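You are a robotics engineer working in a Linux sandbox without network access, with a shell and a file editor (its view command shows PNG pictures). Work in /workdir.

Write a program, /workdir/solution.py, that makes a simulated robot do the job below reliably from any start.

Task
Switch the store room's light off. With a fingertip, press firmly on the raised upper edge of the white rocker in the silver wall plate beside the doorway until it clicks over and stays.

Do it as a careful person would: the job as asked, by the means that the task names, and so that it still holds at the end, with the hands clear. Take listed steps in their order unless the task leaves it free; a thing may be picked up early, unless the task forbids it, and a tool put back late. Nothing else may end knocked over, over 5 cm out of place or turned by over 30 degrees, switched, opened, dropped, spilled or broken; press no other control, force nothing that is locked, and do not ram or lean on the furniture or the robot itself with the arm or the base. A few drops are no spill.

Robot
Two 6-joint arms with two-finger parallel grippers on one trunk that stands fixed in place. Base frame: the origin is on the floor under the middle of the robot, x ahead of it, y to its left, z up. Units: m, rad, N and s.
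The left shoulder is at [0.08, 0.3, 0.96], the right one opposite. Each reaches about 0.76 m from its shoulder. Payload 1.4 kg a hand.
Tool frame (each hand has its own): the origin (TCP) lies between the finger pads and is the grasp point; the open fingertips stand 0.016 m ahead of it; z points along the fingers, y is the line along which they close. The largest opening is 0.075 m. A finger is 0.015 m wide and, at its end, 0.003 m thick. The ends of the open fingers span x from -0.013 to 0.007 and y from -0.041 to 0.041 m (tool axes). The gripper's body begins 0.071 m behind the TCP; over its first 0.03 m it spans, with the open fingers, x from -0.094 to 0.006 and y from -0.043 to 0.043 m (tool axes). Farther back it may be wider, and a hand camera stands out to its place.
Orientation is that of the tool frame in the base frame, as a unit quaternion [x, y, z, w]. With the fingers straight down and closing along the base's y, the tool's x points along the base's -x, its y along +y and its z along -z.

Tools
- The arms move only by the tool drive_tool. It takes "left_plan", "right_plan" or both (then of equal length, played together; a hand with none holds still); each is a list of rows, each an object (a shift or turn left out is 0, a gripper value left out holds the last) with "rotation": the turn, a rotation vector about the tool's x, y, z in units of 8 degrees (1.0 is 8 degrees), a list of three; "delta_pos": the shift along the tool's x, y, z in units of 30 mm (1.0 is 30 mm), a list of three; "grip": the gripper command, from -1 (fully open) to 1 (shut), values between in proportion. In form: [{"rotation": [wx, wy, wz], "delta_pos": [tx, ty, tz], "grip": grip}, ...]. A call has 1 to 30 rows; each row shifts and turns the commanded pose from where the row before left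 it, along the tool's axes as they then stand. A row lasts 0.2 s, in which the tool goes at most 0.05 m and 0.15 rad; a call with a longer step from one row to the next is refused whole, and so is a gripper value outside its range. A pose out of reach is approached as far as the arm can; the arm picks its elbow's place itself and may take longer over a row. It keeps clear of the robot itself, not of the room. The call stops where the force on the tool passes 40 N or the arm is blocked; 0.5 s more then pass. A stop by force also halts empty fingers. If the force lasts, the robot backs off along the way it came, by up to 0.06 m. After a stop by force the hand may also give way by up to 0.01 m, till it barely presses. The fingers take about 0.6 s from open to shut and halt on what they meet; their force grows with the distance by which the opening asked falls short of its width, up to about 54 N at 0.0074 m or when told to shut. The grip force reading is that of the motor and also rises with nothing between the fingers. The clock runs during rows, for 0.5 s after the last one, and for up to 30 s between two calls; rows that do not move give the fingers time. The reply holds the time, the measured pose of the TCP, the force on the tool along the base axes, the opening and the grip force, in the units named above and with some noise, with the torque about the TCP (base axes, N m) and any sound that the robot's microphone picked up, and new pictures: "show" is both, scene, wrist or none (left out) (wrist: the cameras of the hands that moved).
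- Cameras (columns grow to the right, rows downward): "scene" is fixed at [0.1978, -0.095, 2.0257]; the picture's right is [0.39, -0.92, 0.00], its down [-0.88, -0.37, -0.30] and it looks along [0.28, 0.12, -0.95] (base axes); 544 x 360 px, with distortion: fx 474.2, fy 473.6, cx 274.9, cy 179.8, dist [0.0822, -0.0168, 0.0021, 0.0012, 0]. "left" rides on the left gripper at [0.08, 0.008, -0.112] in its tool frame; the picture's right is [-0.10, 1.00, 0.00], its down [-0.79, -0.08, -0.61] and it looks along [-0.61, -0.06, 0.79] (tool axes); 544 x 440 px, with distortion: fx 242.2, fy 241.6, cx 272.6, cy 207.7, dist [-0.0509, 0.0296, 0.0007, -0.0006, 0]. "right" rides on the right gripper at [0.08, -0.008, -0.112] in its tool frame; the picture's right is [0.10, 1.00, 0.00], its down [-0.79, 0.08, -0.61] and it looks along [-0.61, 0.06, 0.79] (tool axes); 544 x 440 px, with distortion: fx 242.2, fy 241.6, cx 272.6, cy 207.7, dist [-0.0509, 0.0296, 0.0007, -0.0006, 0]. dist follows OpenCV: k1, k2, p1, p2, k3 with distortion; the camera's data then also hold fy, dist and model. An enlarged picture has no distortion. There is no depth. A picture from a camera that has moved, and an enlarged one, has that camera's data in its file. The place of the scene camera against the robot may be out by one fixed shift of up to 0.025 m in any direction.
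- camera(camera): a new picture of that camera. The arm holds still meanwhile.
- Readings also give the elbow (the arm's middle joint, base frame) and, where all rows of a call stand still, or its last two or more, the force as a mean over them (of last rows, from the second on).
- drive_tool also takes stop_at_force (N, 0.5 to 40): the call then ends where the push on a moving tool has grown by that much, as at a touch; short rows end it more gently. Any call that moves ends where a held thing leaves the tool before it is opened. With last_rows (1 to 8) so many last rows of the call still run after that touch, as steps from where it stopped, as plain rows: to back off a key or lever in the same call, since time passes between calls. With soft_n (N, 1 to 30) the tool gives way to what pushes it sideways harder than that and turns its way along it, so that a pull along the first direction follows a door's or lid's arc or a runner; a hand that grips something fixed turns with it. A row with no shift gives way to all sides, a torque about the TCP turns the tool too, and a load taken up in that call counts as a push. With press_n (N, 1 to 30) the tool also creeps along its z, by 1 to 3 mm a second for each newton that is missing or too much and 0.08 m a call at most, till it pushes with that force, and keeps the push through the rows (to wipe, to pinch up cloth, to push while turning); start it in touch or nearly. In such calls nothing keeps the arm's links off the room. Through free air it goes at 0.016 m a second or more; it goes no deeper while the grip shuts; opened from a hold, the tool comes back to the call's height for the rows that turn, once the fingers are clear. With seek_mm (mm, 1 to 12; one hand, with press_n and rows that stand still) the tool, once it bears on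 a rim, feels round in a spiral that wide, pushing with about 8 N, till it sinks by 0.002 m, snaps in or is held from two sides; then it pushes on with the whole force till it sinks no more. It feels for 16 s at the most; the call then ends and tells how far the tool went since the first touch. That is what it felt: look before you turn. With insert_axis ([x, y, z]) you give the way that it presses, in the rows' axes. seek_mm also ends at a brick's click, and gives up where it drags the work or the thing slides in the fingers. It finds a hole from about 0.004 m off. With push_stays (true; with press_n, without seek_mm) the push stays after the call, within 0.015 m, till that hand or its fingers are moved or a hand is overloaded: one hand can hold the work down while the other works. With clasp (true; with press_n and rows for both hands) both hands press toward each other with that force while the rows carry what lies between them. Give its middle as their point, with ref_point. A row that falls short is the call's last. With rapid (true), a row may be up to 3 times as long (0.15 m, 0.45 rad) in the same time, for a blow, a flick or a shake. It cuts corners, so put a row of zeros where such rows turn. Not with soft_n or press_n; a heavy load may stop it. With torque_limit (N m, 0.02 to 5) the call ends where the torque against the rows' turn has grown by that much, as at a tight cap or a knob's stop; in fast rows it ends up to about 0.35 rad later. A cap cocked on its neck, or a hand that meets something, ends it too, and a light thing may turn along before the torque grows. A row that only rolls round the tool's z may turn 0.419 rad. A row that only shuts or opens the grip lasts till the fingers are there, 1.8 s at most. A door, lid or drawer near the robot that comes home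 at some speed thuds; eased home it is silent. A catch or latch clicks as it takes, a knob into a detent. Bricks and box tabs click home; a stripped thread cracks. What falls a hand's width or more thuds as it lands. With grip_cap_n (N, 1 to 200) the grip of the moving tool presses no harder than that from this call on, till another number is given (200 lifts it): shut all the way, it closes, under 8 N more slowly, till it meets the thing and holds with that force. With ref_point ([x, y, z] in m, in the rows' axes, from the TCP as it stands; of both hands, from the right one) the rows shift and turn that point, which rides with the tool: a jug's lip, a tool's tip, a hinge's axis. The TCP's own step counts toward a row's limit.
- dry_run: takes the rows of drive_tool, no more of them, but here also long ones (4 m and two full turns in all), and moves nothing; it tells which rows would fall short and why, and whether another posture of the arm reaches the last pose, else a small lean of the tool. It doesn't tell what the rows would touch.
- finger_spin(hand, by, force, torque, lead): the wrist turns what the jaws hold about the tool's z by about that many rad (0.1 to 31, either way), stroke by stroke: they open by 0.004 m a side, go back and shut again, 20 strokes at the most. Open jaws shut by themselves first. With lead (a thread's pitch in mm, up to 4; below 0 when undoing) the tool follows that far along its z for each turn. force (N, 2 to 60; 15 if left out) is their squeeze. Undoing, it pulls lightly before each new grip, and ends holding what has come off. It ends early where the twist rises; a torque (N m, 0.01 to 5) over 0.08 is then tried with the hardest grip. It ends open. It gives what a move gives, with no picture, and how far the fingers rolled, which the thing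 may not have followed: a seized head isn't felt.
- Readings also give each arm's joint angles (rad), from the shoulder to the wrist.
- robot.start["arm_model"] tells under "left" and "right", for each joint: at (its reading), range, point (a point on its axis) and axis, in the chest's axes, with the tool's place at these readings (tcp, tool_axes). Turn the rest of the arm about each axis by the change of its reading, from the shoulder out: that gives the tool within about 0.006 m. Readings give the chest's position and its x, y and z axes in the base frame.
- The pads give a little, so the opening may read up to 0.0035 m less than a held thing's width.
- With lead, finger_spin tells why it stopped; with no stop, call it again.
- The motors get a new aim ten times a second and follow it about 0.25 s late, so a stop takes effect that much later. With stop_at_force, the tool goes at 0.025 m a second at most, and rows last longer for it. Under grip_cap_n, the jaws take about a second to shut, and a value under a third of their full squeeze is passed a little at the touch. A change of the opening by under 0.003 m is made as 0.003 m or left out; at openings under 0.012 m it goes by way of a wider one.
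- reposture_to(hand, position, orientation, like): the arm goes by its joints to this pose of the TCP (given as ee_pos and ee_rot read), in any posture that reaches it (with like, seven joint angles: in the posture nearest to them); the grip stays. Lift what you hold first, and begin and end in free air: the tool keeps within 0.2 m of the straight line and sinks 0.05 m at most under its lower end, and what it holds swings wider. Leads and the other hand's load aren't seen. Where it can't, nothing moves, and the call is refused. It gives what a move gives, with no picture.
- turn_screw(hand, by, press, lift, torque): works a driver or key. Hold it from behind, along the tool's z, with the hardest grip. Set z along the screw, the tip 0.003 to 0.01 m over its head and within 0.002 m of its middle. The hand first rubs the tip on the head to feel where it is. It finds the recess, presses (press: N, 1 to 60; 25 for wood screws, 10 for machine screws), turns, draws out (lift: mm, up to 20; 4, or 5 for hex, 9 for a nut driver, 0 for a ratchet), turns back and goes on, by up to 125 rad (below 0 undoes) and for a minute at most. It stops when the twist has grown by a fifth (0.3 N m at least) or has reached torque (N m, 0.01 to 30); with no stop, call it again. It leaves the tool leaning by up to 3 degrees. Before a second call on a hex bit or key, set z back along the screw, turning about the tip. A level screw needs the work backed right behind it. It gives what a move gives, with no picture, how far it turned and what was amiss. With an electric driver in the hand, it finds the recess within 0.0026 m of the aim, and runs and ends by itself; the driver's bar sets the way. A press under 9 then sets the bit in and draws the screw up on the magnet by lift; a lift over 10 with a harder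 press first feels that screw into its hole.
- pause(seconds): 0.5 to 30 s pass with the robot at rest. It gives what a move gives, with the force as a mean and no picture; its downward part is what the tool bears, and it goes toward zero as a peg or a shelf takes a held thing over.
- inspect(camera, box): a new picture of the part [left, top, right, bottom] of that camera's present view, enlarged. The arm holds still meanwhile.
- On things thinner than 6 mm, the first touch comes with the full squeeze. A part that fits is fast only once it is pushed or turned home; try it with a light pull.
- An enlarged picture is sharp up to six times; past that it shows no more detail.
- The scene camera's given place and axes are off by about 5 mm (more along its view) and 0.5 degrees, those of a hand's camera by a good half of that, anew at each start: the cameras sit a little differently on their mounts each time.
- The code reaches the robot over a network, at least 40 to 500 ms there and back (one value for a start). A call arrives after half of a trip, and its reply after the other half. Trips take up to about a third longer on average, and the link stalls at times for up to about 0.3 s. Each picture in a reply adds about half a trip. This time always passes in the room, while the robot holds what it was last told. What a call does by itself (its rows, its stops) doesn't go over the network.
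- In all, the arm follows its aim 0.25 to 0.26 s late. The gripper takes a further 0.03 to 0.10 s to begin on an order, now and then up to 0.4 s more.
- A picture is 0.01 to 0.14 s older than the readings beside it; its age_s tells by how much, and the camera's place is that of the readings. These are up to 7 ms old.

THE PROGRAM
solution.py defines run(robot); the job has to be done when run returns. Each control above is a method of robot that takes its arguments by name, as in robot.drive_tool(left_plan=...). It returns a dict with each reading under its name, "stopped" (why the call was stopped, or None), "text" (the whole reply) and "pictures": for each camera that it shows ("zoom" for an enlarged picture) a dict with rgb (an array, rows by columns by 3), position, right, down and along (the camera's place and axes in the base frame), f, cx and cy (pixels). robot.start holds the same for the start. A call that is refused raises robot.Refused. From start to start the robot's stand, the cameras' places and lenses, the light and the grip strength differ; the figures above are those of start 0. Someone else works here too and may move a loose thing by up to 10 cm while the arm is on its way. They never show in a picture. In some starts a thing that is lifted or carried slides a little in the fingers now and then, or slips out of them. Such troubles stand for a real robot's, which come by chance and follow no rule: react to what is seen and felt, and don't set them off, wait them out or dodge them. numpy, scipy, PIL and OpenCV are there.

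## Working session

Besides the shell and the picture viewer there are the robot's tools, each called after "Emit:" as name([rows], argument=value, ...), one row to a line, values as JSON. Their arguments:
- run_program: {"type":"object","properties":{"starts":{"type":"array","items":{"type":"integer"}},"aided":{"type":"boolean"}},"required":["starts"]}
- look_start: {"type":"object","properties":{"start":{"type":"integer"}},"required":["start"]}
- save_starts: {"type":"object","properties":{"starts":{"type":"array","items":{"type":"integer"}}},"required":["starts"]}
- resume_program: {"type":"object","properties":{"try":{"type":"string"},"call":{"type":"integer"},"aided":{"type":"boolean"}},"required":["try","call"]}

Start 0 reads:
t: 0.0
left_ee_pos: [0.3983, 0.2971, 0.8853]
left_ee_rot: [0.005, 1.0, -0.003, 0.003]
left_force: [0.1, 0.3, 0.0]
left_moment: [0.02, -0.03, 0.02]
left_finger_gap: 0.075
left_grip_force: 0.1
left_joint angles: [0.005, 0.466, 0.0, 1.627, 1.044, 1.564, -0.005]
left_elbow: [0.198, 0.2989, 1.196]
right_ee_pos: [0.3976, -0.2983, 0.8842]
right_ee_rot: [-0.004, 1.0, 0.001, 0.001]
right_force: [0.2, 0.2, 0.4]
right_moment: [0.0, 0.0, 0.0]
right_finger_gap: 0.075
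right_grip_force: 0.2
right_joint angles: [0.005, 0.468, 0.0, 1.628, 1.042, 1.569, -0.003]
right_elbow: [0.1991, -0.2992, 1.1961]
chest position: [-0.0001, 0.0001, 0.9598]
chest axes: [[1.0, 0.0, 0.0], [0.0, 1.0, 0.0], [0.0, 0.0, 1.0]]
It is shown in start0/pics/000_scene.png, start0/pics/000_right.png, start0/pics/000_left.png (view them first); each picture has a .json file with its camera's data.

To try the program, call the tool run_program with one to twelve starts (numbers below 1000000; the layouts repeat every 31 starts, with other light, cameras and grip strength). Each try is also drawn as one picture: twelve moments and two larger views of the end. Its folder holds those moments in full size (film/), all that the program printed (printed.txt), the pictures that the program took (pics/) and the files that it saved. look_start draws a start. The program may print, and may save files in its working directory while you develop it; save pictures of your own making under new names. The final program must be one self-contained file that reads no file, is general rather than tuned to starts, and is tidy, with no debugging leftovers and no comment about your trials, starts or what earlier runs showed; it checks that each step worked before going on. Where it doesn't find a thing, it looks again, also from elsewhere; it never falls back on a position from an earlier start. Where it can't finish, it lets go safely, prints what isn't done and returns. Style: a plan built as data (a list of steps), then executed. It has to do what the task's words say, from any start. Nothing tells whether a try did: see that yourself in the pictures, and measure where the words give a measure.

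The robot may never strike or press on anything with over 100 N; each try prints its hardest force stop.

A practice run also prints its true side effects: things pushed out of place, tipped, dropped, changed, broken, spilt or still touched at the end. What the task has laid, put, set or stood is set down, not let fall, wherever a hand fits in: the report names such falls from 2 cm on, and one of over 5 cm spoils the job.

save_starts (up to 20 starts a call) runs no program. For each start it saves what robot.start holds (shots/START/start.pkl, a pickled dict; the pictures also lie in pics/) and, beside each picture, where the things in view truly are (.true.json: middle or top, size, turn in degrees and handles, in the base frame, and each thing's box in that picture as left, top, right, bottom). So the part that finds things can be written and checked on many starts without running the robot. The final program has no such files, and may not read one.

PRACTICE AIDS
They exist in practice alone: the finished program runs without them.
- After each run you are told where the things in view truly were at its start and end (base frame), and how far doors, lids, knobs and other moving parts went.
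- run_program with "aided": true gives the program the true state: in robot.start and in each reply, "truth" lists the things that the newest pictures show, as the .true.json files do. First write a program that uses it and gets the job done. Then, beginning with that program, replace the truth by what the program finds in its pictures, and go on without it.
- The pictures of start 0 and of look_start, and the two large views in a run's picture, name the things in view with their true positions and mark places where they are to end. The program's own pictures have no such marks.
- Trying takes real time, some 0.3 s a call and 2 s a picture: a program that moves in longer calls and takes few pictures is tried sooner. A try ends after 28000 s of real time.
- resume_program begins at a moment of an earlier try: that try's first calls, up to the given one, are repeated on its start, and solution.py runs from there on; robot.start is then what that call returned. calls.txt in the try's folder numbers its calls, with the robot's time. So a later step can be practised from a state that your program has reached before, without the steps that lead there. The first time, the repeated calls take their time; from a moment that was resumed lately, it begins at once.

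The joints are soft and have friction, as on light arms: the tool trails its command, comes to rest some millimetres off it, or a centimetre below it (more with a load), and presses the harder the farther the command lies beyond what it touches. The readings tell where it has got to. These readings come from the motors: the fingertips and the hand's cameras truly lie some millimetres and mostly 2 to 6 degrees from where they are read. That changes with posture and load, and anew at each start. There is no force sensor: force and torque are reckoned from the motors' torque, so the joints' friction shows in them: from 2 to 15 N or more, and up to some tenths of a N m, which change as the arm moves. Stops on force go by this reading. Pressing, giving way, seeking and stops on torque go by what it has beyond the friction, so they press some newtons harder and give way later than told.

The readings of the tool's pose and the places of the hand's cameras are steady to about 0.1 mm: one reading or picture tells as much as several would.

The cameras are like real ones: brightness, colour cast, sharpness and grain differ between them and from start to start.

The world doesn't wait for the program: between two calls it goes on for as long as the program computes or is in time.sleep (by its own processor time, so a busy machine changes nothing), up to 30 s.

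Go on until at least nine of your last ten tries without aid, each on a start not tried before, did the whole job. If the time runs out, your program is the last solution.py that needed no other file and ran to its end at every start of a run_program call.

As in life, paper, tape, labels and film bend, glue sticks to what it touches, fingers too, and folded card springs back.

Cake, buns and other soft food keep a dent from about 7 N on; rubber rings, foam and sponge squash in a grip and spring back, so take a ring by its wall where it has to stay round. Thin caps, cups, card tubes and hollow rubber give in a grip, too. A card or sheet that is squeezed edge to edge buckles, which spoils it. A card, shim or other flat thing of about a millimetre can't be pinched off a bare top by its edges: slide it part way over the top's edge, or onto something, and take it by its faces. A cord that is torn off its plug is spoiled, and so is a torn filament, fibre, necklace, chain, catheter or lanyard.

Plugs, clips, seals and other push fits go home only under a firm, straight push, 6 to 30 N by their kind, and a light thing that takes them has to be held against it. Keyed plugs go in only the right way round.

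```bash
cd /workdir; ls -laR . | head -50; cat start0/pics/*.json
```

```text
.:
total 16
drwxr-xr-x  4 agent agent 4096 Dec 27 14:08 .
drwxr-xr-x 22 root  root  4096 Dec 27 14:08 ..
drwxr-xr-x  2 agent agent 4096 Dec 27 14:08 pics
drwxr-xr-x  3 agent agent 4096 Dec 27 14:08 start0

./pics:
total 8
drwxr-xr-x 2 agent agent 4096 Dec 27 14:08 .
drwxr-xr-x 4 agent agent 4096 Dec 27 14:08 ..

./start0:
total 12
drwxr-xr-x 3 agent agent 4096 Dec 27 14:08 .
drwxr-xr-x 4 agent agent 4096 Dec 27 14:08 ..
drwxr-xr-x 2 agent agent 4096 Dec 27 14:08 pics

./start0/pics:
total 816
drwxr-xr-x 2 agent agent   4096 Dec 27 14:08 .
drwxr-xr-x 3 agent agent   4096 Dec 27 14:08 ..
-rw-r--r-- 1 agent agent    279 Jan  1  1970 000_left.json
-rw-r--r-- 1 agent agent 255219 Jan  1  1970 000_left.png
-rw-r--r-- 1 agent agent    276 Jan  1  1970 000_right.json
-rw-r--r-- 1 agent agent 269863 Jan  1  1970 000_right.png
-rw-r--r-- 1 agent agent    275 Jan  1  1970 000_scene.json
-rw-r--r-- 1 agent agent 284694 Jan  1  1970 000_scene.png
{"position": [0.3178, 0.3069, 0.9976], "right": [0.1088, 0.9941, -0.0071], "down": [0.7827, -0.0813, 0.6172], "along": [0.6129, -0.0728, -0.7868], "f": 242.2, "cx": 272.6, "cy": 207.7, "fy": 241.6, "dist": [-0.0509, 0.0296, 0.0007, -0.0006, 0], "model": "radial", "age_s": 0.017}{"position": [0.3175, -0.3073, 0.9962], "right": [-0.1052, 0.9944, 0.0016], "down": [0.7854, 0.0821, 0.6135], "along": [0.61, 0.0658, -0.7897], "f": 242.2, "cx": 272.6, "cy": 207.7, "fy": 241.6, "dist": [-0.0509, 0.0296, 0.0007, -0.0006, 0], "model": "radial", "age_s": 0.018}{"position": [0.1978, -0.095, 2.0257], "right": [0.3922, -0.9199, 0.0], "down": [-0.8768, -0.3738, -0.3025], "along": [0.2783, 0.1186, -0.9532], "f": 474.2, "cx": 274.9, "cy": 179.8, "fy": 473.6, "dist": [0.0822, -0.0168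, 0.0021, 0.0012, 0], "model": "radial", "age_s": 0.05}
```

View /workdir/start0/pics/000_scene.png

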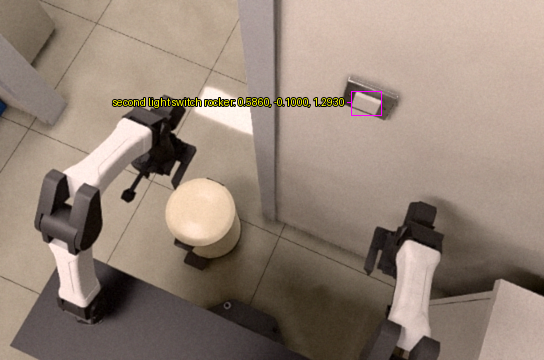

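View /workdir/start0/pics/000_right.png

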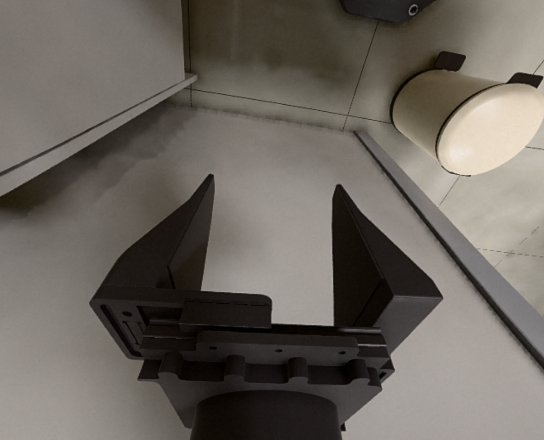

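View /workdir/start0/pics/000_left.png

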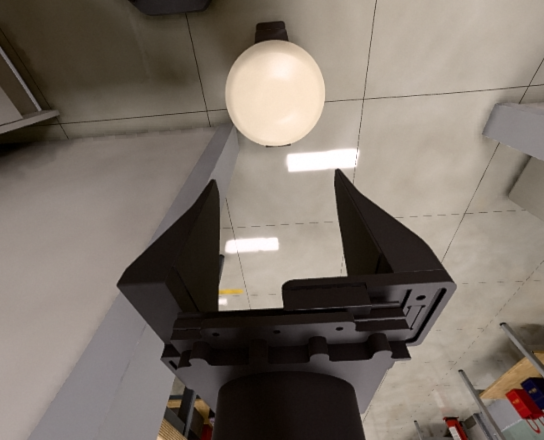

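Emit:
save_starts(starts=[0,1,2,3,4,5,6,7,8,9,10,11,12,13,14,15,16,17,18,19])

```text
shots/0: start.pkl, pics/000_scene.true.json, pics/000_right.true.json, pics/000_left.true.json
shots/1: start.pkl, pics/000_scene.true.json, pics/000_right.true.json, pics/000_left.true.json
shots/2: start.pkl, pics/000_scene.true.json, pics/000_right.true.json, pics/000_left.true.json
shots/3: start.pkl, pics/000_scene.true.json, pics/000_right.true.json, pics/000_left.true.json
shots/4: start.pkl, pics/000_scene.true.json, pics/000_right.true.json, pics/000_left.true.json
shots/5: start.pkl, pics/000_scene.true.json, pics/000_right.true.json, pics/000_left.true.json
shots/6: start.pkl, pics/000_scene.true.json, pics/000_right.true.json, pics/000_left.true.json
shots/7: start.pkl, pics/000_scene.true.json, pics/000_right.true.json, pics/000_left.true.json
shots/8: start.pkl, pics/000_scene.true.json, pics/000_right.true.json, pics/000_left.true.json
shots/9: start.pkl, pics/000_scene.true.json, pics/000_right.true.json, pics/000_left.true.json
shots/10: start.pkl, pics/000_scene.true.json, pics/000_right.true.json, pics/000_left.true.json
shots/11: start.pkl, pics/000_scene.true.json, pics/000_right.true.json, pics/000_left.true.json
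shots/12: start.pkl, pics/000_scene.true.json, pics/000_right.true.json, pics/000_left.true.json
shots/13: start.pkl, pics/000_scene.true.json, pics/000_right.true.json, pics/000_left.true.json
shots/14: start.pkl, pics/000_scene.true.json, pics/000_right.true.json, pics/000_left.true.json
shots/15: start.pkl, pics/000_scene.true.json, pics/000_right.true.json, pics/000_left.true.json
shots/16: start.pkl, pics/000_scene.true.json, pics/000_right.true.json, pics/000_left.true.json
shots/17: start.pkl, pics/000_scene.true.json, pics/000_right.true.json, pics/000_left.true.json
shots/18: start.pkl, pics/000_scene.true.json, pics/000_right.true.json, pics/000_left.true.json
shots/19: start.pkl, pics/000_scene.true.json, pics/000_right.true.json, pics/000_left.true.json
```

```bash
cd /workdir; ls shots/0 shots/0/pics; for i in $(seq 0 19); do echo $i; cat shots/$i/pics/000_scene.true.json; echo; done; cat shots/0/pics/000_right.true.json; python -c "
import pickle
d=pickle.load(open('shots/0/start.pkl','rb'))
for k,v in d.items():
    if k=='pictures':
        for c,p in v.items(): print(c,{a:(b if a!='rgb' else b.shape) for a,b in p.items()})
    else: print(k,repr(v))
"; nproc; free -g; python -V; pip list 2>/dev/null
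```

```text
shots/0:
pics
start.pkl

shots/0/pics:
000_left.json
000_left.png
000_left.true.json
000_right.json
000_right.png
000_right.true.json
000_scene.json
000_scene.png
000_scene.true.json
0
{"time_s": 0.0, "things": [{"name": "second light switch rocker", "centre": [0.586, -0.1, 1.293], "handles": [[0.586, -0.1, 1.273]], "moves": "turns", "axis": [0.0, -1.0, 0.0], "pivot": [0.587, -0.1, 1.293], "now": 7.0, "shut_open": [-7.0, 7.0], "box": [351, 91, 381, 115]}]}
1
{"time_s": 0.0, "things": [{"name": "second light switch rocker", "centre": [0.636, -0.05, 1.293], "handles": [[0.636, -0.05, 1.273]], "moves": "turns", "axis": [0.0, -1.0, 0.0], "pivot": [0.637, -0.05, 1.293], "now": 7.0, "shut_open": [-7.0, 7.0], "box": [265, 101, 283, 117]}, {"name": "teacup", "centre": [0.43, -0.65, 0.941], "size": [0.112, 0.086, 0.062], "yaw": -180.0, "tilt": 0, "foot_top_z": [0.91, 0.972], "handles": [[0.378, -0.65, 0.95]], "box": [461, 157, 493, 192]}, {"name": "teacup", "centre": [0.28, -0.65, 0.941], "size": [0.112, 0.086, 0.062], "yaw": -180.0, "tilt": 0, "foot_top_z": [0.91, 0.972], "handles": [[0.228, -0.65, 0.95]], "box": [483, 200, 518, 237]}, {"name": "teacup", "centre": [0.13, -0.65, 0.941], "size": [0.112, 0.086, 0.062], "yaw": -180.0, "tilt": 0, "foot_top_z": [0.91, 0.972], "handles": [[0.078, -0.65, 0.95]], "box": [507, 246, 545, 287]}]}
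2
{"time_s": 0.0, "things": [{"name": "second light switch rocker", "centre": [0.636, -0.1, 1.293], "handles": [[0.636, -0.1, 1.273]], "moves": "turns", "axis": [0.0, -1.0, 0.0], "pivot": [0.637, -0.1, 1.293], "now": 7.0, "shut_open": [-7.0, 7.0], "box": [187, 271, 215, 291]}, {"name": "teacup", "centre": [0.43, -0.7, 0.941], "size": [0.112, 0.086, 0.062], "yaw": -180.0, "tilt": 0, "foot_top_z": [0.91, 0.972], "handles": [[0.378, -0.7, 0.95]], "box": [49, 28, 93, 70]}, {"name": "teacup", "centre": [0.28, -0.7, 0.941], "size": [0.112, 0.086, 0.062], "yaw": -180.0, "tilt": 0, "foot_top_z": [0.91, 0.972], "handles": [[0.228, -0.7, 0.95]], "box": [90, -3, 130, 22]}]}
3
{"time_s": 0.0, "things": [{"name": "second light switch rocker", "centre": [0.586, -0.1, 1.293], "handles": [[0.586, -0.1, 1.273]], "moves": "turns", "axis": [0.0, -1.0, 0.0], "pivot": [0.587, -0.1, 1.293], "now": 7.0, "shut_open": [-7.0, 7.0], "box": [328, 113, 357, 133]}]}
4
{"time_s": 0.0, "things": [{"name": "second light switch rocker", "centre": [0.636, -0.05, 1.293], "handles": [[0.636, -0.05, 1.273]], "moves": "turns", "axis": [0.0, -1.0, 0.0], "pivot": [0.637, -0.05, 1.293], "now": 7.0, "shut_open": [-7.0, 7.0], "box": [175, 88, 206, 108]}, {"name": "teacup", "centre": [0.43, -0.65, 0.941], "size": [0.112, 0.086, 0.062], "yaw": -180.0, "tilt": 0, "foot_top_z": [0.91, 0.972], "handles": [[0.378, -0.65, 0.95]], "box": [462, 124, 505, 171]}, {"name": "teacup", "centre": [0.28, -0.65, 0.941], "size": [0.112, 0.086, 0.062], "yaw": -180.0, "tilt": 0, "foot_top_z": [0.91, 0.972], "handles": [[0.228, -0.65, 0.95]], "box": [490, 182, 535, 232]}, {"name": "teacup", "centre": [0.13, -0.65, 0.941], "size": [0.112, 0.086, 0.062], "yaw": -180.0, "tilt": 0, "foot_top_z": [0.91, 0.972], "handles": [[0.078, -0.65, 0.95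]], "box": [519, 246, 556, 297]}]}
5
{"time_s": 0.0, "things": [{"name": "second light switch rocker", "centre": [0.636, -0.1, 1.293], "handles": [[0.636, -0.1, 1.273]], "moves": "turns", "axis": [0.0, -1.0, 0.0], "pivot": [0.637, -0.1, 1.293], "now": 7.0, "shut_open": [-7.0, 7.0], "box": [189, 76, 216, 103]}, {"name": "teacup", "centre": [0.43, -0.7, 0.941], "size": [0.112, 0.086, 0.062], "yaw": -180.0, "tilt": 0, "foot_top_z": [0.91, 0.972], "handles": [[0.378, -0.7, 0.95]], "box": [458, 71, 500, 115]}, {"name": "teacup", "centre": [0.28, -0.7, 0.941], "size": [0.112, 0.086, 0.062], "yaw": -180.0, "tilt": 0, "foot_top_z": [0.91, 0.972], "handles": [[0.228, -0.7, 0.95]], "box": [497, 120, 541, 165]}]}
6
{"time_s": 0.0, "things": [{"name": "second light switch rocker", "centre": [0.586, -0.1, 1.293], "handles": [[0.586, -0.1, 1.273]], "moves": "turns", "axis": [0.0, -1.0, 0.0], "pivot": [0.587, -0.1, 1.293], "now": 7.0, "shut_open": [-7.0, 7.0], "box": [346, 96, 375, 117]}]}
7
{"time_s": 0.0, "things": [{"name": "second light switch rocker", "centre": [0.636, -0.05, 1.293], "handles": [[0.636, -0.05, 1.273]], "moves": "turns", "axis": [0.0, -1.0, 0.0], "pivot": [0.637, -0.05, 1.293], "now": 7.0, "shut_open": [-7.0, 7.0], "box": [309, 96, 337, 117]}, {"name": "teacup", "centre": [0.43, -0.65, 0.941], "size": [0.112, 0.086, 0.062], "yaw": -180.0, "tilt": 0, "foot_top_z": [0.91, 0.972], "handles": [[0.378, -0.65, 0.95]], "box": [553, 302, 557, 323]}]}
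8
{"time_s": 0.0, "things": [{"name": "second light switch rocker", "centre": [0.636, -0.1, 1.293], "handles": [[0.636, -0.1, 1.273]], "moves": "turns", "axis": [0.0, -1.0, 0.0], "pivot": [0.637, -0.1, 1.293], "now": 7.0, "shut_open": [-7.0, 7.0], "box": [300, 79, 328, 100]}]}
9
{"time_s": 0.0, "things": [{"name": "second light switch rocker", "centre": [0.586, -0.1, 1.293], "handles": [[0.586, -0.1, 1.273]], "moves": "turns", "axis": [0.0, -1.0, 0.0], "pivot": [0.587, -0.1, 1.293], "now": 7.0, "shut_open": [-7.0, 7.0], "box": [305, 74, 334, 92]}]}
10
{"time_s": 0.0, "things": [{"name": "second light switch rocker", "centre": [0.636, -0.05, 1.293], "handles": [[0.636, -0.05, 1.273]], "moves": "turns", "axis": [0.0, -1.0, 0.0], "pivot": [0.637, -0.05, 1.293], "now": 7.0, "shut_open": [-7.0, 7.0], "box": [237, 87, 259, 111]}, {"name": "teacup", "centre": [0.43, -0.65, 0.941], "size": [0.112, 0.086, 0.062], "yaw": -180.0, "tilt": 0, "foot_top_z": [0.91, 0.972], "handles": [[0.378, -0.65, 0.95]], "box": [466, 132, 503, 170]}, {"name": "teacup", "centre": [0.28, -0.65, 0.941], "size": [0.112, 0.086, 0.062], "yaw": -180.0, "tilt": 0, "foot_top_z": [0.91, 0.972], "handles": [[0.228, -0.65, 0.95]], "box": [500, 176, 542, 218]}, {"name": "teacup", "centre": [0.13, -0.65, 0.941], "size": [0.112, 0.086, 0.062], "yaw": -180.0, "tilt": 0, "foot_top_z": [0.91, 0.972], "handles": [[0.078, -0.65, 0.95]], "box": [540, 226, 557, 262]}]}
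11
{"time_s": 0.0, "things": [{"name": "second light switch rocker", "centre": [0.636, -0.1, 1.293], "handles": [[0.636, -0.1, 1.273]], "moves": "turns", "axis": [0.0, -1.0, 0.0], "pivot": [0.637, -0.1, 1.293], "now": 7.0, "shut_open": [-7.0, 7.0], "box": [356, 99, 385, 127]}]}
12
{"time_s": 0.0, "things": [{"name": "second light switch rocker", "centre": [0.586, -0.1, 1.293], "handles": [[0.586, -0.1, 1.273]], "moves": "turns", "axis": [0.0, -1.0, 0.0], "pivot": [0.587, -0.1, 1.293], "now": 7.0, "shut_open": [-7.0, 7.0], "box": [360, 104, 385, 130]}]}
13
{"time_s": 0.0, "things": [{"name": "second light switch rocker", "centre": [0.636, -0.05, 1.293], "handles": [[0.636, -0.05, 1.273]], "moves": "turns", "axis": [0.0, -1.0, 0.0], "pivot": [0.637, -0.05, 1.293], "now": 7.0, "shut_open": [-7.0, 7.0], "box": [312, 105, 339, 125]}]}
14
{"time_s": 0.0, "things": [{"name": "second light switch rocker", "centre": [0.636, -0.1, 1.293], "handles": [[0.636, -0.1, 1.273]], "moves": "turns", "axis": [0.0, -1.0, 0.0], "pivot": [0.637, -0.1, 1.293], "now": 7.0, "shut_open": [-7.0, 7.0], "box": [162, 137, 183, 170]}, {"name": "teacup", "centre": [0.43, -0.7, 0.941], "size": [0.112, 0.086, 0.062], "yaw": -180.0, "tilt": 0, "foot_top_z": [0.91, 0.972], "handles": [[0.378, -0.7, 0.95]], "box": [364, 57, 404, 91]}, {"name": "teacup", "centre": [0.28, -0.7, 0.941], "size": [0.112, 0.086, 0.062], "yaw": -180.0, "tilt": 0, "foot_top_z": [0.91, 0.972], "handles": [[0.228, -0.7, 0.95]], "box": [415, 78, 456, 113]}]}
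15
{"time_s": 0.0, "things": [{"name": "second light switch rocker", "centre": [0.586, -0.1, 1.293], "handles": [[0.586, -0.1, 1.273]], "moves": "turns", "axis": [0.0, -1.0, 0.0], "pivot": [0.587, -0.1, 1.293], "now": 7.0, "shut_open": [-7.0, 7.0], "box": [303, 106, 330, 127]}]}
16
{"time_s": 0.0, "things": [{"name": "second light switch rocker", "centre": [0.636, -0.05, 1.293], "handles": [[0.636, -0.05, 1.273]], "moves": "turns", "axis": [0.0, -1.0, 0.0], "pivot": [0.637, -0.05, 1.293], "now": 7.0, "shut_open": [-7.0, 7.0], "box": [294, 91, 322, 109]}, {"name": "teacup", "centre": [0.43, -0.65, 0.941], "size": [0.112, 0.086, 0.062], "yaw": -180.0, "tilt": 0, "foot_top_z": [0.91, 0.972], "handles": [[0.378, -0.65, 0.95]], "box": [550, 263, 556, 287]}]}
17
{"time_s": 0.0, "things": [{"name": "second light switch rocker", "centre": [0.636, -0.1, 1.293], "handles": [[0.636, -0.1, 1.273]], "moves": "turns", "axis": [0.0, -1.0, 0.0], "pivot": [0.637, -0.1, 1.293], "now": 7.0, "shut_open": [-7.0, 7.0], "box": [274, 76, 300, 100]}, {"name": "teacup", "centre": [0.43, -0.7, 0.941], "size": [0.112, 0.086, 0.062], "yaw": -180.0, "tilt": 0, "foot_top_z": [0.91, 0.972], "handles": [[0.378, -0.7, 0.95]], "box": [521, 133, 555, 178]}]}
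18
{"time_s": 0.0, "things": [{"name": "second light switch rocker", "centre": [0.586, -0.1, 1.293], "handles": [[0.586, -0.1, 1.273]], "moves": "turns", "axis": [0.0, -1.0, 0.0], "pivot": [0.587, -0.1, 1.293], "now": 7.0, "shut_open": [-7.0, 7.0], "box": [400, 196, 420, 231]}]}
19
{"time_s": 0.0, "things": [{"name": "second light switch rocker", "centre": [0.636, -0.05, 1.293], "handles": [[0.636, -0.05, 1.273]], "moves": "turns", "axis": [0.0, -1.0, 0.0], "pivot": [0.637, -0.05, 1.293], "now": 7.0, "shut_open": [-7.0, 7.0], "box": [311, 78, 339, 96]}]}
{"time_s": 0.0, "things": [{"name": "second light switch rocker", "centre": [0.586, -0.1, 1.293], "handles": [[0.586, -0.1, 1.273]], "moves": "turns", "axis": [0.0, -1.0, 0.0], "pivot": [0.587, -0.1, 1.293], "now": 7.0, "shut_open": [-7.0, 7.0]}]}stopped None
text 't: 0.0\nleft_ee_pos: [0.3983, 0.2971, 0.8853]\nleft_ee_rot: [0.005, 1.0, -0.003, 0.003]\nleft_force: [0.1, 0.3, 0.0]\nleft_moment: [0.02, -0.03, 0.02]\nleft_finger_gap: 0.075\nleft_grip_force: 0.1\nleft_joint angles: [0.005, 0.466, 0.0, 1.627, 1.044, 1.564, -0.005]\nleft_elbow: [0.198, 0.2989, 1.196]\nright_ee_pos: [0.3976, -0.2983, 0.8842]\nright_ee_rot: [-0.004, 1.0, 0.001, 0.001]\nright_force: [0.2, 0.2, 0.4]\nright_moment: [0.0, 0.0, 0.0]\nright_finger_gap: 0.075\nright_grip_force: 0.2\nright_joint angles: [0.005, 0.468, 0.0, 1.628, 1.042, 1.569, -0.003]\nright_elbow: [0.1991, -0.2992, 1.1961]\nchest position: [-0.0001, 0.0001, 0.9598]\nchest axes: [[1.0, 0.0, 0.0], [0.0, 1.0, 0.0], [0.0, 0.0, 1.0]]'
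t 0.0
left_ee_pos [0.3983, 0.2971, 0.8853]
left_ee_rot [0.005, 1.0, -0.003, 0.003]
left_force [0.1, 0.3, 0.0]
left_moment [0.02, -0.03, 0.02]
left_finger_gap 0.075
left_grip_force 0.1
left_joint angles [0.005, 0.466, 0.0, 1.627, 1.044, 1.564, -0.005]
left_elbow [0.198, 0.2989, 1.196]
right_ee_pos [0.3976, -0.2983, 0.8842]
right_ee_rot [-0.004, 1.0, 0.001, 0.001]
right_force [0.2, 0.2, 0.4]
right_moment [0.0, 0.0, 0.0]
right_finger_gap 0.075
right_grip_force 0.2
right_joint angles [0.005, 0.468, 0.0, 1.628, 1.042, 1.569, -0.003]
right_elbow [0.1991, -0.2992, 1.1961]
chest position [-0.0001, 0.0001, 0.9598]
chest axes [[1.0, 0.0, 0.0], [0.0, 1.0, 0.0], [0.0, 0.0, 1.0]]
scene {'position': array([ 0.1978, -0.095 ,  2.0257]), 'right': array([ 0.3922, -0.9199,  0.    ]), 'down': array([-0.8768, -0.3738, -0.3025]), 'along': array([ 0.2783,  0.1186, -0.9532]), 'f': 474.2, 'cx': 274.9, 'cy': 179.8, 'fy': 473.6, 'dist': array([ 0.0822, -0.0168,  0.0021,  0.0012,  0.    ]), 'model': 'radial', 'age_s': 0.05, 'rgb': (360, 544, 3)}
right {'position': array([ 0.3175, -0.3073,  0.9962]), 'right': array([-0.1052,  0.9944,  0.0016]), 'down': array([0.7854, 0.0821, 0.6135]), 'along': array([ 0.61  ,  0.0658, -0.7897]), 'f': 242.2, 'cx': 272.6, 'cy': 207.7, 'fy': 241.6, 'dist': array([-0.0509,  0.0296,  0.0007, -0.0006,  0.    ]), 'model': 'radial', 'age_s': 0.018, 'rgb': (440, 544, 3)}
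left {'position': array([0.3178, 0.3069, 0.9976]), 'right': array([ 0.1088,  0.9941, -0.0071]), 'down': array([ 0.7827, -0.0813,  0.6172]), 'along': array([ 0.6129, -0.0728, -0.7868]), 'f': 242.2, 'cx': 272.6, 'cy': 207.7, 'fy': 241.6, 'dist': array([-0.0509,  0.0296,  0.0007, -0.0006,  0.    ]), 'model': 'radial', 'age_s': 0.017, 'rgb': (440, 544, 3)}
arm_model {'left': {'at': [0.00576, 0.4653, 0.0, 1.62665, 1.04318, 1.56382, -0.00559], 'range': [[-2.58309, 3.01942], [-1.53589, 2.05949], [0.0, 0.0], [0.03491, 3.05433], [-1.53589, 1.53589], [0.03491, 3.10669], [-2.05949, 2.05949]], 'point': [[0.06, 0.3, -0.0409], [0.08, 0.2999, 0.0], [0.08, 0.2999, 0.0], [0.1985, 0.2992, 0.2359], [0.4408, 0.2978, 0.166], [0.4808, 0.2976, 0.0922], [0.4415, 0.2976, 0.0567]], 'axis': [[0.0, 0.0, -1.0], [0.0057, 1.0, 0.0], [0.0, 0.0, 0.0], [0.0057, 1.0, 0.0], [0.0057, 1.0, 0.0], [1.0, -0.0057, 0.0064], [-0.0064, 0.0071, 1.0]], 'slides': [False, False, False, False, False, False, False], 'tcp': [0.3983, 0.2971, -0.0746], 'tool_axes': [[-0.9999, 0.0112, -0.0064], [0.0113, 0.9999, -0.007], [0.0064, -0.0071, -1.0]]}, 'right': {'at': [0.00436, 0.46792, 0.0, 1.62874, 1.04266, 1.56853, -0.00349], 'range': [[-2.58309, 3.01942], [-1.53589, 2.05949], [0.0, 0.0], [0.03491, 3.05433], [-1.53589, 1.53589], [0.03491, 3.10669], [-2.05949, 2.05949]], 'point': [[0.06, -0.3, -0.0409], [0.08, -0.2999, 0.0], [0.08, -0.2999, 0.0], [0.1991, -0.2994, 0.2356], [0.4411, -0.2983, 0.1645], [0.4807, -0.2982, 0.0906], [0.4413, -0.2982, 0.0552]], 'axis': [[0.0, 0.0, 1.0], [-0.0044, 1.0, 0.0], [0.0, 0.0, 0.0], [-0.0044, 1.0, 0.0], [-0.0044, 1.0, 0.0], [-1.0, -0.0044, -0.0023], [0.0023, 0.0024, -1.0]], 'slides': [False, False, False, False, False, False, False], 'tcp': [0.3976, -0.2983, -0.0759], 'tool_axes': [[-1.0, -0.0078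, -0.0023], [-0.0078, 1.0, 0.0023], [0.0023, 0.0024, -1.0]]}}
2
               total        used        free      shared  buff/cache   available
Mem:               3           0           3           0           0           3
Swap:              0           0           0
Python 3.13.15
```

Emit:
save_starts(starts=[20,21,22,23,24,25,26,27,28,29,30,31,32,33,34,35,36,37,38,39])

```text
shots/20: start.pkl, pics/000_scene.true.json, pics/000_right.true.json, pics/000_left.true.json
shots/21: start.pkl, pics/000_scene.true.json, pics/000_right.true.json, pics/000_left.true.json
shots/22: start.pkl, pics/000_scene.true.json, pics/000_right.true.json, pics/000_left.true.json
shots/23: start.pkl, pics/000_scene.true.json, pics/000_right.true.json, pics/000_left.true.json
shots/24: start.pkl, pics/000_scene.true.json, pics/000_right.true.json, pics/000_left.true.json
shots/25: start.pkl, pics/000_scene.true.json, pics/000_right.true.json, pics/000_left.true.json
shots/26: start.pkl, pics/000_scene.true.json, pics/000_right.true.json, pics/000_left.true.json
shots/27: start.pkl, pics/000_scene.true.json, pics/000_right.true.json, pics/000_left.true.json
shots/28: start.pkl, pics/000_scene.true.json, pics/000_right.true.json, pics/000_left.true.json
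shots/29: start.pkl, pics/000_scene.true.json, pics/000_right.true.json, pics/000_left.true.json
shots/30: start.pkl, pics/000_scene.true.json, pics/000_right.true.json, pics/000_left.true.json
shots/31: start.pkl, pics/000_scene.true.json, pics/000_right.true.json, pics/000_left.true.json
shots/32: start.pkl, pics/000_scene.true.json, pics/000_right.true.json, pics/000_left.true.json
shots/33: start.pkl, pics/000_scene.true.json, pics/000_right.true.json, pics/000_left.true.json
shots/34: start.pkl, pics/000_scene.true.json, pics/000_right.true.json, pics/000_left.true.json
shots/35: start.pkl, pics/000_scene.true.json, pics/000_right.true.json, pics/000_left.true.json
shots/36: start.pkl, pics/000_scene.true.json, pics/000_right.true.json, pics/000_left.true.json
shots/37: start.pkl, pics/000_scene.true.json, pics/000_right.true.json, pics/000_left.true.json
shots/38: start.pkl, pics/000_scene.true.json, pics/000_right.true.json, pics/000_left.true.json
shots/39: start.pkl, pics/000_scene.true.json, pics/000_right.true.json, pics/000_left.true.json
```

```bash
cd /workdir; mkdir -p dev; cat > dev/mont.py <<'E'
import pickle,json,sys,numpy as np,cv2
def load(i):
    d=pickle.load(open(f'/workdir/shots/{i}/start.pkl','rb'))
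    t=json.load(open(f'/workdir/shots/{i}/pics/000_scene.true.json'))
    return d,t
if __name__=='__main__':
  for k in range(0,20,10):
    ims=[]
    for i in range(k,k+12):
        try: d,t=load(i)
        except Exception: ims.append(np.zeros((360,544,3),np.uint8)); continue
        im=d['pictures']['scene']['rgb'].copy()
        cv2.putText(im,str(i),(5,20),0,0.7,(255,0,0),2)
        ims.append(im)
    m=np.vstack([np.hstack(ims[r*3:r*3+3]) for r in range(4)])
    cv2.imwrite(f'dev/m{k}.png',m[...,::-1])
E
python dev/mont.py; python -c "
import cv2,scipy,numpy;print(cv2.__version__,scipy.__version__,numpy.__version__)"
```

```text
4.12.0 1.16.1 2.3.5
```

View /workdir/dev/m0.png

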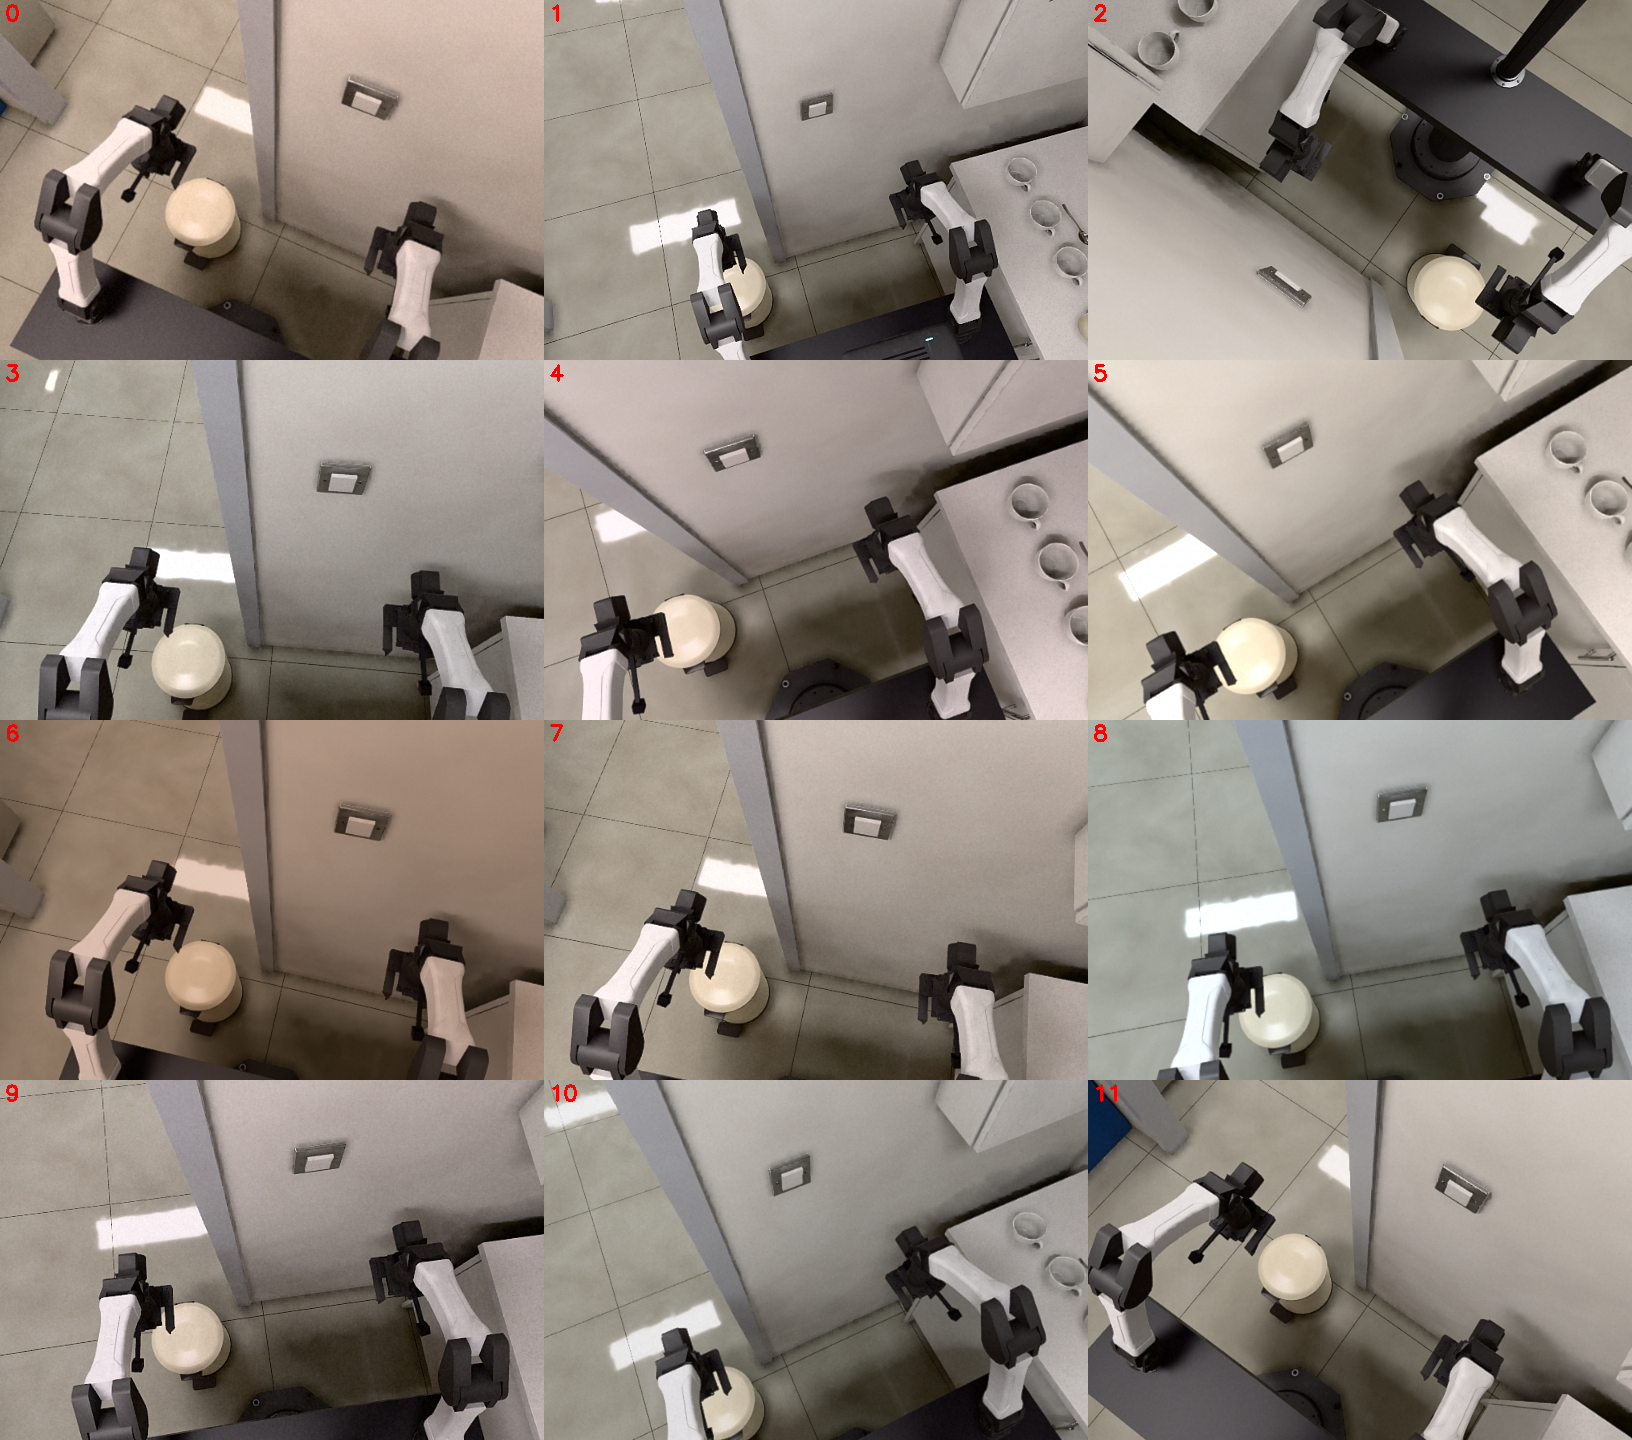

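```bash
cd /workdir; python - <<'E'
import sys; sys.path.insert(0,'dev')
from mont import *
np.set_printoptions(precision=3,suppress=True)
for i in range(40):
    d,t=load(i)
    p=d['pictures']['scene']
    th=[x for x in t['things'] if 'switch' in x['name']]
    print(i,p['position'],p['along'],p['f'],p['rgb'].shape,[(x['centre'],x['axis'],x['now']) for x in th], d['right_ee_pos'],d['pictures']['right']['f'],d['pictures']['right']['rgb'].shape)
for k in (12,24):
    ims=[]
    for i in range(k,k+12):
        d,t=load(i)
        im=d['pictures']['scene']['rgb'].copy()
        cv2.putText(im,str(i),(5,20),0,0.7,(255,0,0),2)
        ims.append(im)
    m=np.vstack([np.hstack(ims[r*3:r*3+3]) for r in range(4)])
    cv2.imwrite(f'dev/m{k}.png',m[...,::-1])
E
```

```text
0 [ 0.198 -0.095  2.026] [ 0.278  0.119 -0.953] 474.2 (360, 544, 3) [([0.586, -0.1, 1.293], [0.0, -1.0, 0.0], 7.0)] [0.3976, -0.2983, 0.8842] 242.2 (440, 544, 3)
1 [0.012 0.125 2.321] [ 0.399 -0.12  -0.909] 474.2 (360, 544, 3) [([0.636, -0.05, 1.293], [0.0, -1.0, 0.0], 7.0)] [0.3944, -0.2984, 0.8843] 242.2 (440, 544, 3)
2 [ 0.507 -0.032  2.058] [-0.099 -0.072 -0.993] 474.2 (360, 544, 3) [([0.636, -0.1, 1.293], [0.0, -1.0, 0.0], 7.0)] [0.3964, -0.2984, 0.8841] 242.2 (440, 544, 3)
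3 [ 0.112 -0.025  2.005] [ 0.435  0.033 -0.9  ] 474.2 (360, 544, 3) [([0.586, -0.1, 1.293], [0.0, -1.0, 0.0], 7.0)] [0.3942, -0.2993, 0.8844] 242.2 (440, 544, 3)
4 [ 0.306 -0.074  2.045] [ 0.194 -0.067 -0.979] 474.2 (360, 544, 3) [([0.636, -0.05, 1.293], [0.0, -1.0, 0.0], 7.0)] [0.3983, -0.2998, 0.8845] 242.2 (440, 544, 3)
5 [ 0.299 -0.022  2.046] [ 0.202 -0.127 -0.971] 474.2 (360, 544, 3) [([0.636, -0.1, 1.293], [0.0, -1.0, 0.0], 7.0)] [0.3974, -0.2994, 0.8841] 242.2 (440, 544, 3)
6 [ 0.157 -0.062  2.017] [ 0.354  0.082 -0.932] 474.2 (360, 544, 3) [([0.586, -0.1, 1.293], [0.0, -1.0, 0.0], 7.0)] [0.3977, -0.2986, 0.8842] 242.2 (440, 544, 3)
7 [ 0.206 -0.047  2.022] [ 0.358  0.075 -0.931] 474.2 (360, 544, 3) [([0.636, -0.05, 1.293], [0.0, -1.0, 0.0], 7.0)] [0.3974, -0.2991, 0.8844] 242.2 (440, 544, 3)
8 [0.209 0.038 2.024] [ 0.376 -0.066 -0.924] 474.2 (360, 544, 3) [([0.636, -0.1, 1.293], [0.0, -1.0, 0.0], 7.0)] [0.3971, -0.3, 0.8843] 242.2 (440, 544, 3)
9 [0.233 0.026 2.039] [ 0.269 -0.039 -0.962] 474.2 (360, 544, 3) [([0.586, -0.1, 1.293], [0.0, -1.0, 0.0], 7.0)] [0.3964, -0.2989, 0.8841] 242.2 (440, 544, 3)
10 [0.151 0.129 1.995] [ 0.397 -0.186 -0.899] 429.4 (360, 544, 3) [([0.636, -0.05, 1.293], [0.0, -1.0, 0.0], 7.0)] [0.3964, -0.3003, 0.8841] 242.2 (440, 544, 3)
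11 [ 0.273 -0.153  2.028] [ 0.204  0.144 -0.968] 474.2 (360, 544, 3) [([0.636, -0.1, 1.293], [0.0, -1.0, 0.0], 7.0)] [0.3985, -0.2989, 0.8836] 242.2 (440, 544, 3)
12 [ 0.359 -0.102  2.05 ] [ 0.067  0.07  -0.995] 474.2 (360, 544, 3) [([0.586, -0.1, 1.293], [0.0, -1.0, 0.0], 7.0)] [0.3971, -0.2993, 0.8842] 242.2 (440, 544, 3)
13 [ 0.154 -0.045  2.005] [ 0.425  0.069 -0.903] 474.2 (360, 544, 3) [([0.636, -0.05, 1.293], [0.0, -1.0, 0.0], 7.0)] [0.3978, -0.2989, 0.8833] 242.2 (440, 544, 3)
14 [0.302 0.138 2.035] [ 0.205 -0.359 -0.91 ] 474.2 (360, 544, 3) [([0.636, -0.1, 1.293], [0.0, -1.0, 0.0], 7.0)] [0.3973, -0.298, 0.884] 242.2 (440, 544, 3)
15 [0.061 0.043 1.985] [ 0.507 -0.06  -0.86 ] 474.2 (360, 544, 3) [([0.586, -0.1, 1.293], [0.0, -1.0, 0.0], 7.0)] [0.3969, -0.3011, 0.8842] 242.2 (440, 544, 3)
16 [ 0.182 -0.017  2.016] [ 0.402  0.027 -0.915] 474.2 (360, 544, 3) [([0.636, -0.05, 1.293], [0.0, -1.0, 0.0], 7.0)] [0.3961, -0.2978, 0.884] 242.2 (440, 544, 3)
17 [0.225 0.073 2.027] [ 0.337 -0.122 -0.933] 470.9 (360, 544, 3) [([0.636, -0.1, 1.293], [0.0, -1.0, 0.0], 7.0)] [0.3963, -0.2986, 0.884] 242.2 (440, 544, 3)
18 [ 0.337 -0.229  2.023] [ 0.095  0.3   -0.949] 474.2 (360, 544, 3) [([0.586, -0.1, 1.293], [0.0, -1.0, 0.0], 7.0)] [0.3975, -0.2995, 0.8845] 242.2 (440, 544, 3)
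19 [ 0.248 -0.014  2.035] [ 0.298  0.024 -0.954] 474.2 (360, 544, 3) [([0.636, -0.05, 1.293], [0.0, -1.0, 0.0], 7.0)] [0.3973, -0.2977, 0.8841] 242.2 (440, 544, 3)
20 [ 0.25  -0.082  2.032] [ 0.265  0.111 -0.958] 474.2 (360, 544, 3) [([0.636, -0.1, 1.293], [0.0, -1.0, 0.0], 7.0)] [0.3941, -0.3, 0.8842] 242.2 (440, 544, 3)
21 [ 0.31  -0.026  2.05 ] [ 0.1    0.041 -0.994] 474.2 (360, 544, 3) [([0.586, -0.1, 1.293], [0.0, -1.0, 0.0], 7.0)] [0.3976, -0.2985, 0.8841] 242.2 (440, 544, 3)
22 [ 0.166 -0.163  1.995] [ 0.338  0.212 -0.917] 456.5 (360, 544, 3) [([0.636, -0.05, 1.293], [0.0, -1.0, 0.0], 7.0)] [0.3959, -0.299, 0.884] 242.2 (440, 544, 3)
23 [0.271 0.015 2.042] [ 0.253  0.022 -0.967] 474.2 (360, 544, 3) [([0.636, -0.1, 1.293], [0.0, -1.0, 0.0], 7.0)] [0.3961, -0.2993, 0.8841] 242.2 (440, 544, 3)
24 [0.14  0.006 2.015] [ 0.401 -0.012 -0.916] 474.2 (360, 544, 3) [([0.586, -0.1, 1.293], [0.0, -1.0, 0.0], 7.0)] [0.3959, -0.3013, 0.884] 242.2 (440, 544, 3)
25 [ 0.18  -0.124  2.007] [ 0.337  0.171 -0.926] 474.2 (360, 544, 3) [([0.636, -0.05, 1.293], [0.0, -1.0, 0.0], 7.0)] [0.3972, -0.2997, 0.8841] 242.2 (440, 544, 3)
26 [ 0.217 -0.138  2.015] [ 0.284  0.158 -0.946] 474.2 (360, 544, 3) [([0.636, -0.1, 1.293], [0.0, -1.0, 0.0], 7.0)] [0.3976, -0.299, 0.8839] 242.2 (440, 544, 3)
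27 [ 0.141 -0.064  2.   ] [ 0.429  0.095 -0.898] 474.2 (360, 544, 3) [([0.636, -0.05, 1.293], [0.0, -1.0, 0.0], 7.0)] [0.3978, -0.3002, 0.8843] 242.2 (440, 544, 3)
28 [ 0.19  -0.054  2.017] [ 0.365  0.084 -0.927] 474.2 (360, 544, 3) [([0.636, -0.1, 1.293], [0.0, -1.0, 0.0], 7.0)] [0.3963, -0.2995, 0.884] 242.2 (440, 544, 3)
29 [ 0.297 -0.055  2.044] [ 0.19   0.073 -0.979] 474.2 (360, 544, 3) [([0.636, -0.1, 1.293], [0.0, -1.0, 0.0], 7.0)] [0.3975, -0.2994, 0.8842] 242.2 (440, 544, 3)
30 [ 0.236 -0.158  2.018] [ 0.253  0.165 -0.953] 474.2 (360, 544, 3) [([0.636, -0.1, 1.293], [0.0, -1.0, 0.0], 7.0)] [0.3979, -0.2996, 0.8844] 242.2 (440, 544, 3)
31 [ 0.269 -0.016  2.045] [ 0.181  0.019 -0.983] 474.2 (360, 544, 3) [([0.586, -0.1, 1.293], [0.0, -1.0, 0.0], 7.0)] [0.3976, -0.2984, 0.884] 242.2 (440, 544, 3)
32 [0.171 0.176 1.994] [ 0.351 -0.241 -0.905] 408.9 (360, 544, 3) [([0.636, -0.05, 1.293], [0.0, -1.0, 0.0], 7.0)] [0.3942, -0.2984, 0.8844] 242.2 (440, 544, 3)
33 [ 0.172 -0.048  2.011] [ 0.395  0.074 -0.915] 474.2 (360, 544, 3) [([0.636, -0.1, 1.293], [0.0, -1.0, 0.0], 7.0)] [0.3963, -0.2984, 0.8843] 242.2 (440, 544, 3)
34 [ 0.292 -0.069  2.047] [ 0.156 -0.014 -0.988] 474.2 (360, 544, 3) [([0.586, -0.1, 1.293], [0.0, -1.0, 0.0], 7.0)] [0.3942, -0.2992, 0.8845] 242.2 (440, 544, 3)
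35 [ 0.162 -0.112  2.002] [ 0.374  0.156 -0.914] 474.2 (360, 544, 3) [([0.636, -0.05, 1.293], [0.0, -1.0, 0.0], 7.0)] [0.3981, -0.2997, 0.8842] 242.2 (440, 544, 3)
36 [0.245 0.051 2.033] [ 0.323 -0.093 -0.942] 474.2 (360, 544, 3) [([0.636, -0.1, 1.293], [0.0, -1.0, 0.0], 7.0)] [0.3974, -0.2994, 0.884] 242.2 (440, 544, 3)
37 [ 0.23  -0.071  2.035] [ 0.225  0.086 -0.971] 474.2 (360, 544, 3) [([0.586, -0.1, 1.293], [0.0, -1.0, 0.0], 7.0)] [0.3977, -0.2985, 0.8843] 242.2 (440, 544, 3)
38 [0.191 0.139 2.007] [ 0.337 -0.202 -0.919] 429.5 (360, 544, 3) [([0.636, -0.05, 1.293], [0.0, -1.0, 0.0], 7.0)] [0.3972, -0.2992, 0.8845] 242.2 (440, 544, 3)
39 [0.225 0.106 2.023] [ 0.318 -0.171 -0.933] 435.1 (360, 544, 3) [([0.636, -0.1, 1.293], [0.0, -1.0, 0.0], 7.0)] [0.3972, -0.2998, 0.8844] 242.2 (440, 544, 3)
```

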